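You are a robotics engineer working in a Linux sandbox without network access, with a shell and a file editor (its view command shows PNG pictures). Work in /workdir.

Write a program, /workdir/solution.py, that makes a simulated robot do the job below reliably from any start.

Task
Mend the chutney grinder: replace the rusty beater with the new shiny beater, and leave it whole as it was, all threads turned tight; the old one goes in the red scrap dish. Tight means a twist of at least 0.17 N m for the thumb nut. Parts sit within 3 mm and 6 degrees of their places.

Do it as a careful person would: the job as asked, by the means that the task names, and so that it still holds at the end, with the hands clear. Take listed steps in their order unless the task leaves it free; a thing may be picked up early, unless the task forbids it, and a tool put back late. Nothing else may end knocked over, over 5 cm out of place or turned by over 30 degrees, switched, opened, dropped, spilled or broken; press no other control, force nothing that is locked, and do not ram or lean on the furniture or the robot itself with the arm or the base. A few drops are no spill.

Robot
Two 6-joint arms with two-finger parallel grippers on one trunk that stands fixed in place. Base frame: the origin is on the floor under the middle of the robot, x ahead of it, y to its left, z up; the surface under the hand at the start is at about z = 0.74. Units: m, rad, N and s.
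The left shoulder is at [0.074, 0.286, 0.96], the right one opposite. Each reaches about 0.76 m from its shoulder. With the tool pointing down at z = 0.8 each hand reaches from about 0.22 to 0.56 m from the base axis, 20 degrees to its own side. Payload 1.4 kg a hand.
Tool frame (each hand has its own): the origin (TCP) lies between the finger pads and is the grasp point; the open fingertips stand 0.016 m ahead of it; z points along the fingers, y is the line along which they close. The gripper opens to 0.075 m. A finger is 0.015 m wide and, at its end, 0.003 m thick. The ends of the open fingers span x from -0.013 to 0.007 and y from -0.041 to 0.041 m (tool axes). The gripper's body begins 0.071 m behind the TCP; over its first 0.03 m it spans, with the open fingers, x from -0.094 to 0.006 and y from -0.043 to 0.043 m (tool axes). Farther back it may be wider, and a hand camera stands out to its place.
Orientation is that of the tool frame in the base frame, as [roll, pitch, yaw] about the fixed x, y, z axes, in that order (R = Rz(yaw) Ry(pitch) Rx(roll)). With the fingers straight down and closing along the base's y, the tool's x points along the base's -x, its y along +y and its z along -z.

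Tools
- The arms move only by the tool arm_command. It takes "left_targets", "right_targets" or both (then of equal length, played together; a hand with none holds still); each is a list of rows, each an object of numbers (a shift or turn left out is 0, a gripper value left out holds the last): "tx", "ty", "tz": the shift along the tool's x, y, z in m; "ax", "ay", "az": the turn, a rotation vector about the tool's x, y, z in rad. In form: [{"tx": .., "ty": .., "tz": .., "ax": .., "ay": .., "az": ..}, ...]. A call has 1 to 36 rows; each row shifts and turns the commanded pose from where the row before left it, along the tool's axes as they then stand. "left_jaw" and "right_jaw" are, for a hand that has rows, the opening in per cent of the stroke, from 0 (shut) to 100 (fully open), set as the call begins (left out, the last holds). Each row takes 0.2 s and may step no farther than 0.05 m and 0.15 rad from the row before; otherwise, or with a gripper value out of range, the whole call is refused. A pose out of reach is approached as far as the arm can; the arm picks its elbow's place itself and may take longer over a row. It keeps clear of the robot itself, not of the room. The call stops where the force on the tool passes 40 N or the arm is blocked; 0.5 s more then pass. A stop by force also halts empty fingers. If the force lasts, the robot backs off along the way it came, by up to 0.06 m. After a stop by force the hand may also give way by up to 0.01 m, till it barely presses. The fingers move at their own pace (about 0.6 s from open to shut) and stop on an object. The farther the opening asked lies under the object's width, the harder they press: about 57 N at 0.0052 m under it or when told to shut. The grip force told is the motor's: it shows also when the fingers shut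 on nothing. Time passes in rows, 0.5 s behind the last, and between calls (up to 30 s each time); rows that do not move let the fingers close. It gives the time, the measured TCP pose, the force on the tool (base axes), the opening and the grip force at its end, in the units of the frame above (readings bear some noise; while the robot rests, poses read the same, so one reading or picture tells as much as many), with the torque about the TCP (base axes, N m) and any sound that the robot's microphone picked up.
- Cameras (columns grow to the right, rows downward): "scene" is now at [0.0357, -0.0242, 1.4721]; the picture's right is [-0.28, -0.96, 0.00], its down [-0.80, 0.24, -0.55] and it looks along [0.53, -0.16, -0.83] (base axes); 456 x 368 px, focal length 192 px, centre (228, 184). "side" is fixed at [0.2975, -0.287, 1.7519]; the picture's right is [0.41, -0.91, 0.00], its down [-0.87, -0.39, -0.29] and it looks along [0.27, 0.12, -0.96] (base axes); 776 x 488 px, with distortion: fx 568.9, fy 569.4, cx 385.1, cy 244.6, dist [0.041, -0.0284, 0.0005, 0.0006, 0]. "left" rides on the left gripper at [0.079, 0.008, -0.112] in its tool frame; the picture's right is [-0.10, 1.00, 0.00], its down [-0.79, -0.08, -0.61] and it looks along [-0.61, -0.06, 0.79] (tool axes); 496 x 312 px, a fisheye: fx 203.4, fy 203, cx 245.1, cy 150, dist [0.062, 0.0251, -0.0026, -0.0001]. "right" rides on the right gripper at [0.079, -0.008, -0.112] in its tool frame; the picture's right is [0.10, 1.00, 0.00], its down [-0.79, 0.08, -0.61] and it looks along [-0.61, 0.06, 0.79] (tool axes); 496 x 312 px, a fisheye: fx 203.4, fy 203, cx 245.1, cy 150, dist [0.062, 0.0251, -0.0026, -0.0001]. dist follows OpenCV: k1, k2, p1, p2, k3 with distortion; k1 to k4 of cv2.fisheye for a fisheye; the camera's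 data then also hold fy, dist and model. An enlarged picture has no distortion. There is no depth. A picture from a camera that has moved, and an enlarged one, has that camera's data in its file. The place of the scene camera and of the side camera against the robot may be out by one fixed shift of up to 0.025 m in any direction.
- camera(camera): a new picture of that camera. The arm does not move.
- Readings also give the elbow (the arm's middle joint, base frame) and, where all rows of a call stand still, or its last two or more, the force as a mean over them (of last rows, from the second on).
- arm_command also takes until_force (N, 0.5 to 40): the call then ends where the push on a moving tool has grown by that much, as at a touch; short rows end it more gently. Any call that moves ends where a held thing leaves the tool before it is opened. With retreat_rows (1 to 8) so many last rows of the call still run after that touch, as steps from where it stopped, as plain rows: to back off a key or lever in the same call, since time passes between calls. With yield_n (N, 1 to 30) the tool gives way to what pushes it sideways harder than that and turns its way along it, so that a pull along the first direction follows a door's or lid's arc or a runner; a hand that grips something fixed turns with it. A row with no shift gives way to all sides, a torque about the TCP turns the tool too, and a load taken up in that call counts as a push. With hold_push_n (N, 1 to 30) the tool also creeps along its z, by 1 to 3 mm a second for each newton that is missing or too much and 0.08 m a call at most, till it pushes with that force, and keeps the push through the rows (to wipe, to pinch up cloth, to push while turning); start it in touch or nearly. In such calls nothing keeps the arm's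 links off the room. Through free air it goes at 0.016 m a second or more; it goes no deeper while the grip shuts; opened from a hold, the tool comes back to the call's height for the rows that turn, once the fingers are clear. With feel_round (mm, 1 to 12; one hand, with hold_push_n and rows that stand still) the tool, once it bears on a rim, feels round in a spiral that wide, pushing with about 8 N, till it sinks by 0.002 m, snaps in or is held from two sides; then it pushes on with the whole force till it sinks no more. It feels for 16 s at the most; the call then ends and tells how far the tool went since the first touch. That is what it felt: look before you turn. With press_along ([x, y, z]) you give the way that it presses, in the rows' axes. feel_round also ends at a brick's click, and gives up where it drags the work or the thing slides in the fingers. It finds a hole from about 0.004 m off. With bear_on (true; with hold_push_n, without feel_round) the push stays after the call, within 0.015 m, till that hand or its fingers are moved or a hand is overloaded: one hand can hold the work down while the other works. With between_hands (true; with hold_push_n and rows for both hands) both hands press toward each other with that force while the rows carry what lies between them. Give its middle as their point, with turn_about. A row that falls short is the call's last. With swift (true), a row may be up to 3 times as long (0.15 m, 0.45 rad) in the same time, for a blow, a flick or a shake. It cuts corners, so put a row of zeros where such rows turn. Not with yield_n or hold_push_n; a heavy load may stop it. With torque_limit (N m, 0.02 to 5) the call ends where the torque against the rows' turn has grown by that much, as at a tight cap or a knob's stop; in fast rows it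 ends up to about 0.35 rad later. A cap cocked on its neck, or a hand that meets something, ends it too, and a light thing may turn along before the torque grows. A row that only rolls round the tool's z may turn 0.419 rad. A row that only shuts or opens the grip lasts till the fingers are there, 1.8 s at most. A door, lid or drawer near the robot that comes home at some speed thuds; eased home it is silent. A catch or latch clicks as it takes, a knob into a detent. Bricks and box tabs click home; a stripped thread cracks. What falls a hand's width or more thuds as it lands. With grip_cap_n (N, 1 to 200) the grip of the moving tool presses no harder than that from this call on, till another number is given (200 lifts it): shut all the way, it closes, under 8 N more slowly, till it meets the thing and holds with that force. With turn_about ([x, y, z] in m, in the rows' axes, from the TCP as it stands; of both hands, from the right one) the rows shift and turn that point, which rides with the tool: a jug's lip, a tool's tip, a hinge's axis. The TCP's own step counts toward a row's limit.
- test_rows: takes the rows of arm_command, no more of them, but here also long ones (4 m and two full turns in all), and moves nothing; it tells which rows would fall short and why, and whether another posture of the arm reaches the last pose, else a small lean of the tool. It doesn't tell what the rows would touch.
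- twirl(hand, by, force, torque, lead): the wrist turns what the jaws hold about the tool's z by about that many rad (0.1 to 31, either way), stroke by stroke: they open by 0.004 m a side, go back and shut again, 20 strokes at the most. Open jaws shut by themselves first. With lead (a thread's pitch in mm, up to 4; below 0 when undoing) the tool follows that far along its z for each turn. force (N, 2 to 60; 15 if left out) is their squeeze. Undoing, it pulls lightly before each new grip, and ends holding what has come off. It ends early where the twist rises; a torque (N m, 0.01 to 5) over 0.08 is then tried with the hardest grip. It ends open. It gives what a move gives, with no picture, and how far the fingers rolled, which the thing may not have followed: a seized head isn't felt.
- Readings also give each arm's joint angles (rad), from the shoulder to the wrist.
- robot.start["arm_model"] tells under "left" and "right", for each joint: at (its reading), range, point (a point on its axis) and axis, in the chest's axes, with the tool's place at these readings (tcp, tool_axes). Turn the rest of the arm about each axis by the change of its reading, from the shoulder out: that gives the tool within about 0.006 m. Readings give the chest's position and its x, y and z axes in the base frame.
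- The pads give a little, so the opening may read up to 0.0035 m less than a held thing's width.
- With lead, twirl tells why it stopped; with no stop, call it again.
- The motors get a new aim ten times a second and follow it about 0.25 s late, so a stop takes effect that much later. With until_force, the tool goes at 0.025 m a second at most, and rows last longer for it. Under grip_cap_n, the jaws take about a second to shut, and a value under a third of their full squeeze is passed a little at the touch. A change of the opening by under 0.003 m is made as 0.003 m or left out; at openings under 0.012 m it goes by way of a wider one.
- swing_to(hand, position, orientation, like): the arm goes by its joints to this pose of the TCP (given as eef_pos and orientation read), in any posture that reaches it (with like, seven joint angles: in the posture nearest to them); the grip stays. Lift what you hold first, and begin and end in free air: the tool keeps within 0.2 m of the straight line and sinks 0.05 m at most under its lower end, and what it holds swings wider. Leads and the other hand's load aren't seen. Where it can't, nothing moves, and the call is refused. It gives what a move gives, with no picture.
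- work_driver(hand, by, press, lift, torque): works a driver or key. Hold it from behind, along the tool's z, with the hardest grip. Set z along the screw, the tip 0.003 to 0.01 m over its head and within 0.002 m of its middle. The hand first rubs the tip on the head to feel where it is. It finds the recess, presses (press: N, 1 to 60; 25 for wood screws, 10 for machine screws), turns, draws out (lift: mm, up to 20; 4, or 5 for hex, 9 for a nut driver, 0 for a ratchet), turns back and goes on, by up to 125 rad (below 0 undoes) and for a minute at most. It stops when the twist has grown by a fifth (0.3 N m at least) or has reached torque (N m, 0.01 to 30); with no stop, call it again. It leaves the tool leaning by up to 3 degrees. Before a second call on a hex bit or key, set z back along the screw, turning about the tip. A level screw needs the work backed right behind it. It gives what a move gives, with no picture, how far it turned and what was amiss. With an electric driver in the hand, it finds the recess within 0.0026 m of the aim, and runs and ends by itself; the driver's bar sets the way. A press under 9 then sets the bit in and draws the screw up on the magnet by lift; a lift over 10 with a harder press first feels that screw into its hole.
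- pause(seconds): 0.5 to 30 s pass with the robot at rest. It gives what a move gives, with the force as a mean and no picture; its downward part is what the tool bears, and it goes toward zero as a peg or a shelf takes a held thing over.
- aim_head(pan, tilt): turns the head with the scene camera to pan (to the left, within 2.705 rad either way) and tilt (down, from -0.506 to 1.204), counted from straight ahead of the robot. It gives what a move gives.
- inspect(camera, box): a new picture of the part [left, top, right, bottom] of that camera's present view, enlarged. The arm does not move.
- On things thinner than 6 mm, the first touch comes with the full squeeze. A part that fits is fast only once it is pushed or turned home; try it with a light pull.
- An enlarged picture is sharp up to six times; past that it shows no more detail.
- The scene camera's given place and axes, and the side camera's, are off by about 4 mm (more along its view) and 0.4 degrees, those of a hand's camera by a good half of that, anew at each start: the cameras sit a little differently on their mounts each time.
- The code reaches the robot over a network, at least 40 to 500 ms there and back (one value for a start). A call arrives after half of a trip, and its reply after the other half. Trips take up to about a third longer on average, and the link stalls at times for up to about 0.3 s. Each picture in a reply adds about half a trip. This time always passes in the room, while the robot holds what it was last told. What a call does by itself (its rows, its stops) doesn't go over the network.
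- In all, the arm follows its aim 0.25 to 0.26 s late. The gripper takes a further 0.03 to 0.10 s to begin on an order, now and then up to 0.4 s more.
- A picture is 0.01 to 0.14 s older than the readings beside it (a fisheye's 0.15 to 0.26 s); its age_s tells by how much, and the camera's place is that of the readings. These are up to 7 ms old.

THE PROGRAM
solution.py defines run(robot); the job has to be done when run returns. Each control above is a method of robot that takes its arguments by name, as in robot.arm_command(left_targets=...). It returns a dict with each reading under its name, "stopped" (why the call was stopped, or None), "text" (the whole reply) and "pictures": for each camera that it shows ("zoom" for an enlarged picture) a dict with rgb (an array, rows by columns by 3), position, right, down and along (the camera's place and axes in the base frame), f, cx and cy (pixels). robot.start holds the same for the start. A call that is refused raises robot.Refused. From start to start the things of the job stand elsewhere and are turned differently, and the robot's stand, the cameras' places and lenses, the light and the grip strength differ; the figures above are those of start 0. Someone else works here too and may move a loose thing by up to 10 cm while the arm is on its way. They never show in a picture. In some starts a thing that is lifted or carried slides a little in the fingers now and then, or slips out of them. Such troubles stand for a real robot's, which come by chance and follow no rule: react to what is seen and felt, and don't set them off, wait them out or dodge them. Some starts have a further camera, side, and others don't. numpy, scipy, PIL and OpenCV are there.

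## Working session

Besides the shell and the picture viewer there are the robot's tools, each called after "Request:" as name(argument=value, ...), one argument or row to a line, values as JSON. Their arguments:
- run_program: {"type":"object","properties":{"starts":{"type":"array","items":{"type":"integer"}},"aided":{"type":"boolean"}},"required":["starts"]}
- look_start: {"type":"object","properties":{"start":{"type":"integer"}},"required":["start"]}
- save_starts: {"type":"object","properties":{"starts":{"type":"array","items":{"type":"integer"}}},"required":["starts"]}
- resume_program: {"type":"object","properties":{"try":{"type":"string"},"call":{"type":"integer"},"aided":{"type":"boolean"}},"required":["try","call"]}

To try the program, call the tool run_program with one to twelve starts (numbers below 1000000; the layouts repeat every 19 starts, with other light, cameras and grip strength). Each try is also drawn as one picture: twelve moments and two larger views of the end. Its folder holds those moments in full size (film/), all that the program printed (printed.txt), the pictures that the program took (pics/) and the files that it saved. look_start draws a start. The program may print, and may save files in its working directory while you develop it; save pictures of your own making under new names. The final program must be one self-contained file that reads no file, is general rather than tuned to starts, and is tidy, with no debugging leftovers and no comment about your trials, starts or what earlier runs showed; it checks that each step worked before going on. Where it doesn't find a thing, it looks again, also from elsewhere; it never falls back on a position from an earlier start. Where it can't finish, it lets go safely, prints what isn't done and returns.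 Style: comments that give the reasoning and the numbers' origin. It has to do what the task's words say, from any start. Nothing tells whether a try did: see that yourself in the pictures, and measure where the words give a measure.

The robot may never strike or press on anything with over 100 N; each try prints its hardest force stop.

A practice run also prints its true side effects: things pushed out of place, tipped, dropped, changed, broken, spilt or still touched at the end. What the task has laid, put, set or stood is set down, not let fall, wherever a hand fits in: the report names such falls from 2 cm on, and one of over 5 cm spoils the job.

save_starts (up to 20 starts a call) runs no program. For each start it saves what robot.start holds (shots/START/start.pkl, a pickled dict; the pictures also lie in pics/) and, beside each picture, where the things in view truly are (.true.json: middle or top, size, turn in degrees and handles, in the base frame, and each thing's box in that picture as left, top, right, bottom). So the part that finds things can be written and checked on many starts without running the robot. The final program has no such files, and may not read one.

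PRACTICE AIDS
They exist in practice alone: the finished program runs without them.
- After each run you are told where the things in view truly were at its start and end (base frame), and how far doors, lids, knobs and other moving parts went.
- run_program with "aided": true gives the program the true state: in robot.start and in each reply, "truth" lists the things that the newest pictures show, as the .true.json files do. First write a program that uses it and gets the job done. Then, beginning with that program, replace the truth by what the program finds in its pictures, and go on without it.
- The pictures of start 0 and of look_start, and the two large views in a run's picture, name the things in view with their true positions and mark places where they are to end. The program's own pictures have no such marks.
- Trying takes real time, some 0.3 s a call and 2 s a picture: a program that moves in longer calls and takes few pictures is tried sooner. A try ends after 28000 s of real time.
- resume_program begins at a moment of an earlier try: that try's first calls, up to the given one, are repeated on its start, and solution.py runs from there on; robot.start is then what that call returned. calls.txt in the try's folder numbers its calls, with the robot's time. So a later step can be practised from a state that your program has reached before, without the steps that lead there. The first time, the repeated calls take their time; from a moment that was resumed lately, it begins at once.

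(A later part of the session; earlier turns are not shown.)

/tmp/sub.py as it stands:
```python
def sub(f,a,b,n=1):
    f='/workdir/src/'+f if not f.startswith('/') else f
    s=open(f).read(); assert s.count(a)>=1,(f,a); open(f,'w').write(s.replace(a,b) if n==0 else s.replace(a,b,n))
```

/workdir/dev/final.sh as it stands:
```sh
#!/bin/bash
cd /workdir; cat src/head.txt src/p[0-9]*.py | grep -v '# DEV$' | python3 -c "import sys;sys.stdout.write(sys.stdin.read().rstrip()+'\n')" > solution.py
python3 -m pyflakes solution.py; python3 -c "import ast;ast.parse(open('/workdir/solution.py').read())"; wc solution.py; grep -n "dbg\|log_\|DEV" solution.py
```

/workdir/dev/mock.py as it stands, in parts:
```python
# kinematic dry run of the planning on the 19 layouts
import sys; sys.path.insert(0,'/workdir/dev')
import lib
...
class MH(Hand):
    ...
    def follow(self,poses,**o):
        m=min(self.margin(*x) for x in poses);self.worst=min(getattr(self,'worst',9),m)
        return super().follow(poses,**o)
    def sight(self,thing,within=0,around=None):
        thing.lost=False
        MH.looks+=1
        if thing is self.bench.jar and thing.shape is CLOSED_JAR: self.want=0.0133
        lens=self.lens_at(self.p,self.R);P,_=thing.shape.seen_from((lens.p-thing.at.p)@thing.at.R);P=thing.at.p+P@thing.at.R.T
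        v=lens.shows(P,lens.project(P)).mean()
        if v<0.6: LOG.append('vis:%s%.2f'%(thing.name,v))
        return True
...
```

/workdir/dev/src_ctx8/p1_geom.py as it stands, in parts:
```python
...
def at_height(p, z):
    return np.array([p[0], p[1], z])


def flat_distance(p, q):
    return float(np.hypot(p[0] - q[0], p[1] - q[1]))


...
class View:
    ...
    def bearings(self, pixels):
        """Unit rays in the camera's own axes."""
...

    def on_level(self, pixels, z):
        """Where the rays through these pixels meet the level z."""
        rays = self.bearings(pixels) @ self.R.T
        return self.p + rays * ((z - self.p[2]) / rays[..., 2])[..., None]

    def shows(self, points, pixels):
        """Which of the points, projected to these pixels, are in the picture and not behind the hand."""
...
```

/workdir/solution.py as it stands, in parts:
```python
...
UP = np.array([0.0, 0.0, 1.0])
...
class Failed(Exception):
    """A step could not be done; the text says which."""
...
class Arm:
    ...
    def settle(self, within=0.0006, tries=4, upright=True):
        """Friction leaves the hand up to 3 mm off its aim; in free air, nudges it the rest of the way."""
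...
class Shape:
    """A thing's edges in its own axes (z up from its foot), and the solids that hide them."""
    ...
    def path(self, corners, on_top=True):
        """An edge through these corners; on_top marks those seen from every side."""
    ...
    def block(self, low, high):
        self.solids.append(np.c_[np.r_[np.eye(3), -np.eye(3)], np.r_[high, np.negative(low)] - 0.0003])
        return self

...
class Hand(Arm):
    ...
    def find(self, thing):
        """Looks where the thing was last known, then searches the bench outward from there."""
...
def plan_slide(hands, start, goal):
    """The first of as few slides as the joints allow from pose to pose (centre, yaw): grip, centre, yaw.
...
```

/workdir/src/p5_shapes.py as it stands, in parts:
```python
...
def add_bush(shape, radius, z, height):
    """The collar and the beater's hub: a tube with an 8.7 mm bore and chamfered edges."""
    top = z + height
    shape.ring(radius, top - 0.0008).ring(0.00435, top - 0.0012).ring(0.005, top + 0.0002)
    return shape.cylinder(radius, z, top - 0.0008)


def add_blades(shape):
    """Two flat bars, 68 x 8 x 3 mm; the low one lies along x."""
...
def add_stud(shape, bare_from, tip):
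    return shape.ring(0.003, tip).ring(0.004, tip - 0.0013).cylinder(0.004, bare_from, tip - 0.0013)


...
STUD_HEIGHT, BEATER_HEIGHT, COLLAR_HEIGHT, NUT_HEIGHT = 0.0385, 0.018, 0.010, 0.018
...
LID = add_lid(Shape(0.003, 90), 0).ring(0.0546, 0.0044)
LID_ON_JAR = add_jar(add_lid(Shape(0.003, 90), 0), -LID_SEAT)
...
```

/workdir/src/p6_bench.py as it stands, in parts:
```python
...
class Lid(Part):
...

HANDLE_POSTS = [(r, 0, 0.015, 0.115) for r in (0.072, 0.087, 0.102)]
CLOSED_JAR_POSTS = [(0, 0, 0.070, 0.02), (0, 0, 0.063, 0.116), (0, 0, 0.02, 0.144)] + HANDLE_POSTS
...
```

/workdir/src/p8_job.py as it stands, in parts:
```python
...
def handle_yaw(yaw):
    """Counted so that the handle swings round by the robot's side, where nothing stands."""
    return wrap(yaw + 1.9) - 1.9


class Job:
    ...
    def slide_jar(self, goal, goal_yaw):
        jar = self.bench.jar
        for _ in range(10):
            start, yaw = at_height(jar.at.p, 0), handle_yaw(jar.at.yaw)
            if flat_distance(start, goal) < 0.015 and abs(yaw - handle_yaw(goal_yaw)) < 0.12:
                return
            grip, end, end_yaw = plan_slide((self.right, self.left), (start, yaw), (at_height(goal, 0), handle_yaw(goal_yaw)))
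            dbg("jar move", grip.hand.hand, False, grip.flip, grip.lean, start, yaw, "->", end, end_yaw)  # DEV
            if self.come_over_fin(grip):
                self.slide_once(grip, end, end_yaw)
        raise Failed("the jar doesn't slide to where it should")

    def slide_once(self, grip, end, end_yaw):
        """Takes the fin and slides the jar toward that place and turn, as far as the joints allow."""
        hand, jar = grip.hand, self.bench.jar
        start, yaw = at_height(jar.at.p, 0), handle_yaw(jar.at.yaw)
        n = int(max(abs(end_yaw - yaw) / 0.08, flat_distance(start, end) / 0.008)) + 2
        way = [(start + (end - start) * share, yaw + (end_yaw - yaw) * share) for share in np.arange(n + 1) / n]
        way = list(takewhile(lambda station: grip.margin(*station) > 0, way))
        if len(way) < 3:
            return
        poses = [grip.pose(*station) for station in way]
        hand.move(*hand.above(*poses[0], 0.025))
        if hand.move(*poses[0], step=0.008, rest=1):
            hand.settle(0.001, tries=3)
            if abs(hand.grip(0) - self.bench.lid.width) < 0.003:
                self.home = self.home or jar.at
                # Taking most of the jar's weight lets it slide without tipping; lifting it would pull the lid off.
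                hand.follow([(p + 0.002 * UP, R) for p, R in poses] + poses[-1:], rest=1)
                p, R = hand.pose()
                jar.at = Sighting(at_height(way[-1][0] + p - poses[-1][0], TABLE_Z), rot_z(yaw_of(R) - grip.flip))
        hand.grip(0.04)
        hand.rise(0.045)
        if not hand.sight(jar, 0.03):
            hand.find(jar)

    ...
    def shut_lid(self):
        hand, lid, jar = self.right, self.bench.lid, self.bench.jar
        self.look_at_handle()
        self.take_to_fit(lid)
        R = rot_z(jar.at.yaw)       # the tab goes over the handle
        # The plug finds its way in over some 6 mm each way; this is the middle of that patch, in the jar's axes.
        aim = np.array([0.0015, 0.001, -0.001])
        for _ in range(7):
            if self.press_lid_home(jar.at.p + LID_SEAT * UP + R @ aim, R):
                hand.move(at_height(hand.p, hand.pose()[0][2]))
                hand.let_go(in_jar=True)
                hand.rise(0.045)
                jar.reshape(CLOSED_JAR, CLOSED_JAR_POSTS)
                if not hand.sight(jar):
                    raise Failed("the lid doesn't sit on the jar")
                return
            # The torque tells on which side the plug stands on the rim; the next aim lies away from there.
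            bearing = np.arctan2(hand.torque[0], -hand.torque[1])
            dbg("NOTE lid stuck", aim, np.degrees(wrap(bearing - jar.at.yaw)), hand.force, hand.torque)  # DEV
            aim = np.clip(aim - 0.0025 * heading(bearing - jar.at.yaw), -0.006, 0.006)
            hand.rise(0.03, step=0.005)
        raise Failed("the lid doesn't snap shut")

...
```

View /workdir/runs/046_start47/film.png

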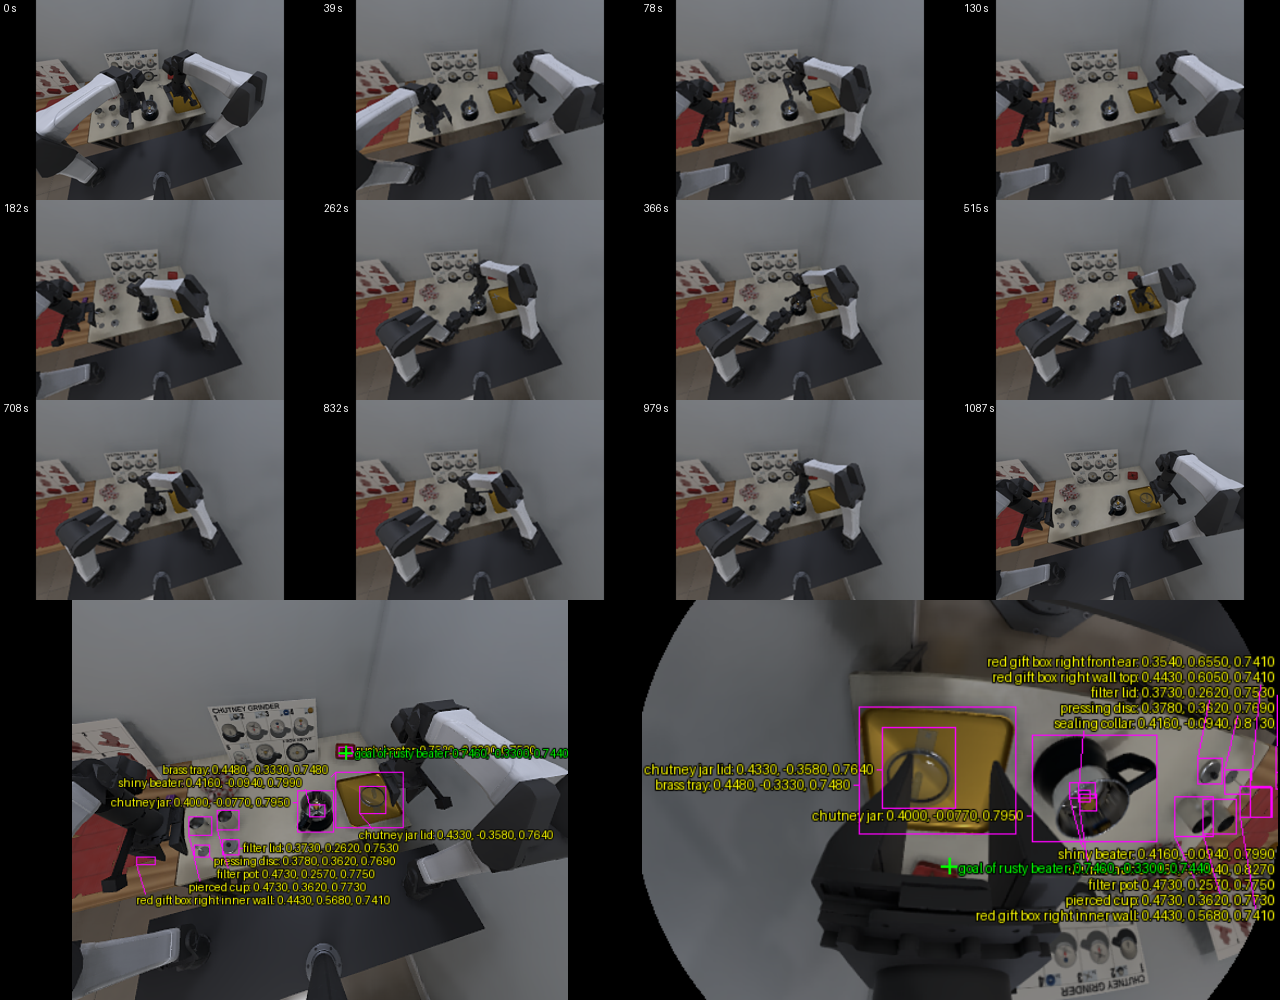

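```bash
cd /workdir && cat > /tmp/ed4.py <<'EOF'
import sys; sys.path.insert(0, '/workdir/dev')
from sub import sub
sub('p8_job.py', '''                hand.follow([(p + 0.002 * UP, R) for p, R in poses] + poses[-1:], rest=1)
''', '''                hand.follow([(p + 0.002 * UP, R) for p, R in poses] + poses[-1:], rest=1)
                hand.settle(0.0015, tries=2, upright=False)
''')
sub('p8_job.py', '''                if not hand.sight(jar):
                    raise Failed("the lid doesn't sit on the jar")
                return
''', '''                if not hand.sight(jar):
                    hand.find(jar)
                return
''')
EOF
python3 /tmp/ed4.py; cat > dev/unused.py <<'EOF'
import ast,re,sys
s=open('/workdir/solution.py').read(); t=ast.parse(s)
names=set()
for n in ast.walk(t):
    if isinstance(n,(ast.FunctionDef,ast.ClassDef)): names.add(n.name)
    elif isinstance(n,ast.Name) and isinstance(n.ctx,ast.Store): names.add(n.id)
    elif isinstance(n,ast.Attribute) and isinstance(n.ctx,ast.Store): names.add(n.attr)
    elif isinstance(n,ast.arg): names.add(n.arg)
    elif isinstance(n,(ast.Import,ast.ImportFrom)): names|={a.asname or a.name for a in n.names}
used={n.id for n in ast.walk(t) if isinstance(n,ast.Name) and isinstance(n.ctx,ast.Load)}|{n.attr for n in ast.walk(t) if isinstance(n,ast.Attribute) and isinstance(n.ctx,ast.Load)}
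print('never read:',sorted(names-used))
for f in ast.walk(t):
    if isinstance(f,ast.FunctionDef):
        st={n.id for n in ast.walk(f) if isinstance(n,ast.Name) and isinstance(n.ctx,ast.Store)}|{a.arg for a in f.args.args}
        ld={n.id for n in ast.walk(f) if isinstance(n,ast.Name) and isinstance(n.ctx,ast.Load)}
        if st-ld-{'_','self'}: print(f.name,st-ld-{'_','self'})
import builtins
print('undefined:',{n.id for n in ast.walk(t) if isinstance(n,ast.Name) and isinstance(n.ctx,ast.Load)}-names-set(dir(builtins))-{h.name for h in ast.walk(t) if isinstance(h,ast.ExceptHandler)})
print('long lines:',[(i+1,len(l)) for i,l in enumerate(s.split('\n')) if len(l)>125])
EOF
dev/b.sh && python3 dev/mock.py 2 | cut -c1-200; dev/final.sh 2>&1 | grep -v pyflakes; python3 dev/unused.py
```

```text
2 |1 G[L0.75 r0.0 m0.35 c17] P[L0.75 r0.0 m1.01 c19] |2 jar:lf-0.25 jar:rf0.25 |3 |4 G[L0.00 r-1.3 m0.30 c39] P[L0.00 r0.3 m0.51 c12] |5 P[L0.00 r0.0 m0.86 c17] |6 G[L0.30 r-0.4 m0.89 c9] P[L0.30 r-0.
  2047  12369 100479 solution.py
never read: ['_', 'on_level', 'run', 'score']
search {'score'}
holds {'azimuth'}
undefined: set()
long lines: [(880, 130), (913, 126), (997, 127), (1015, 126), (1570, 136), (1632, 126)]
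```

```bash
cd /workdir && for n in 880 913 997 1015 1570 1632; do sed -n ${n}p solution.py; done; grep -n "on_level" dev/*.py | grep -v "lib.py\|final_a" | head -3
```

```text
    return shape.block((-0.034, -0.0039, 0.002), (0.034, 0.0039, 0.0044)).block((-0.0039, -0.034, 0.007), (0.0039, 0.034, 0.0094))
BEATER_ON_STUD = add_stud(add_blades(add_bush(Shape(0.0013, 36, np.pi), 0.009, 0, BEATER_HEIGHT)), BEATER_HEIGHT, STUD_HEIGHT)
            holds += [(0.6 + 0.2 * abs(off), point, yaw + quarter * np.pi / 2 + off, 0.0075) for off in np.arange(-3, 4) * 0.2]
        self.lid = Lid("lid", LID, [(0, 0, 0.056, 0.012), (0, 0, 0.063, 0.012), (0.081, 0, 0.018, 0.012), (0, 0, 0.02, 0.04)],
        own = tray + {bench.lid: (0, -0.04, 0), bench.nut: (-0.085, 0.07, 0), bench.collar: (-0.04, 0.07, 0)}.get(part, (0.04, 0.06, 0))
            grip, end, end_yaw = plan_slide((self.right, self.left), (start, yaw), (at_height(goal, 0), handle_yaw(goal_yaw)))
```

```bash
cd /workdir && cat > /tmp/ed5.py <<'EOF'
import sys; sys.path.insert(0, '/workdir/dev')
from sub import sub
sub('p1_geom.py', '''    def on_level(self, pixels, z):
        """Where the rays through these pixels meet the level z."""
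        rays = self.bearings(pixels) @ self.R.T
        return self.p + rays * ((z - self.p[2]) / rays[..., 2])[..., None]

''', '')
sub('p5_shapes.py', '''    return shape.block((-0.034, -0.0039, 0.002), (0.034, 0.0039, 0.0044)).block((-0.0039, -0.034, 0.007), (0.0039, 0.034, 0.0094))
''', '''    shape.block((-0.034, -0.0039, 0.002), (0.034, 0.0039, 0.0044))
    return shape.block((-0.0039, -0.034, 0.007), (0.0039, 0.034, 0.0094))
''')
sub('p5_shapes.py', '''BEATER_ON_STUD = add_stud(add_blades(add_bush(Shape(0.0013, 36, np.pi), 0.009, 0, BEATER_HEIGHT)), BEATER_HEIGHT, STUD_HEIGHT)
''', '''BEATER_ON_STUD = add_stud(add_blades(add_bush(Shape(0.0013, 36, np.pi), 0.009, 0, BEATER_HEIGHT)),
                          BEATER_HEIGHT, STUD_HEIGHT)
''')
sub('p6_bench.py', '''            holds += [(0.6 + 0.2 * abs(off), point, yaw + quarter * np.pi / 2 + off, 0.0075) for off in np.arange(-3, 4) * 0.2]
''', '''            holds += [(0.6 + 0.2 * abs(off), point, yaw + quarter * np.pi / 2 + off, 0.0075)
                      for off in np.arange(-3, 4) * 0.2]
''')
sub('p6_bench.py', '''        self.lid = Lid("lid", LID, [(0, 0, 0.056, 0.012), (0, 0, 0.063, 0.012), (0.081, 0, 0.018, 0.012), (0, 0, 0.02, 0.04)],
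                       0.0133, 0.0235, 0.0, LID_ON_JAR)
''', '''        self.lid = Lid("lid", LID, LID_POSTS, 0.0133, 0.0235, 0.0, LID_ON_JAR)
''')
sub('p6_bench.py', '''HANDLE_POSTS = [''', '''LID_POSTS = [(0, 0, 0.056, 0.012), (0, 0, 0.063, 0.012), (0.081, 0, 0.018, 0.012), (0, 0, 0.02, 0.04)]
HANDLE_POSTS = [''')
sub('p8_job.py', '''        own = tray + {bench.lid: (0, -0.04, 0), bench.nut: (-0.085, 0.07, 0), bench.collar: (-0.04, 0.07, 0)}.get(part, (0.04, 0.06, 0))
''', '''        places = {bench.lid: (0, -0.04, 0), bench.nut: (-0.085, 0.07, 0), bench.collar: (-0.04, 0.07, 0)}
        own = tray + places.get(part, (0.04, 0.06, 0))
''')
sub('p8_job.py', '''        jar = self.bench.jar
        for _ in range(10):
            start, yaw = at_height(jar.at.p, 0), handle_yaw(jar.at.yaw)
            if flat_distance(start, goal) < 0.015 and abs(yaw - handle_yaw(goal_yaw)) < 0.12:
                return
            grip, end, end_yaw = plan_slide((self.right, self.left), (start, yaw), (at_height(goal, 0), handle_yaw(goal_yaw)))
''', '''        jar, goal, goal_yaw = self.bench.jar, at_height(goal, 0), handle_yaw(goal_yaw)
        for _ in range(10):
            start, yaw = at_height(jar.at.p, 0), handle_yaw(jar.at.yaw)
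            if flat_distance(start, goal) < 0.015 and abs(yaw - goal_yaw) < 0.12:
                return
            grip, end, end_yaw = plan_slide((self.right, self.left), (start, yaw), (goal, goal_yaw))
''')
EOF
python3 /tmp/ed5.py; dev/b.sh && python3 dev/mock.py 2 18 | cut -c1-900; dev/final.sh 2>&1 | grep -v pyflakes; python3 dev/unused.py; cp solution.py dev/final_b.py
```

```text
2 |1 G[L0.75 r0.0 m0.35 c17] P[L0.75 r0.0 m1.01 c19] |2 jar:lf-0.25 jar:rf0.25 |3 |4 G[L0.00 r-1.3 m0.30 c39] P[L0.00 r0.3 m0.51 c12] |5 P[L0.00 r0.0 m0.86 c17] |6 G[L0.30 r-0.4 m0.89 c9] P[L0.30 r-0.0 m1.16 c20] |7 G[L0.38 r0.3 m1.08 c4] P[L0.95 r0.1 m0.17 c8 fall12] |8 G[L0.38 r-1.6 m0.40 c23] room1.08/4 |9 G[L0.30 r0.6 m1.16 c13] room0.92/9 |10 G[L0.00 r0.2 m0.86 c13] room0.31/7 |11 |12 G[L0.00 r0.3 m0.51 c37] |13 jar:rf0.25 jar:lf-0.25 worst 0.11 0.10 t670 looks48 cpu5
18 |1 G[L0.90 r0.2 m0.24 c11 blade] P[L0.90 r0.0 m0.68 c13] |2 jar:lf0.50 jar:rf0.50 |3 |4 G[L0.00 r-1.3 m0.30 c39] P[L0.00 r0.6 m0.59 c11] |5 P[L0.00 r0.0 m0.86 c17] |6 G[L0.30 r-0.4 m0.89 c9] P[L0.30 r-0.0 m1.16 c18] |7 G[L0.38 r0.3 m1.08 c4] P[L1.05 r0.0 m0.17 c5 fall15] |8 G[L0.38 r1.6 m0.43 c30] room1.08/4 |9 G[L0.30 r0.6 m1.16 c13] room0.92/9 |10 G[L0.00 r0.2 m0.86 c13] room0.31/7 |11 |12 G[L0.00 r0.6 m0.59 c26] |13 jar:rf0.25 jar:lf0.50 worst 0.10 0.10 t676 looks48 cpu5
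  2046  12349 100353 solution.py
never read: ['_', 'run', 'score']
search {'score'}
holds {'azimuth'}
undefined: set()
long lines: []
```

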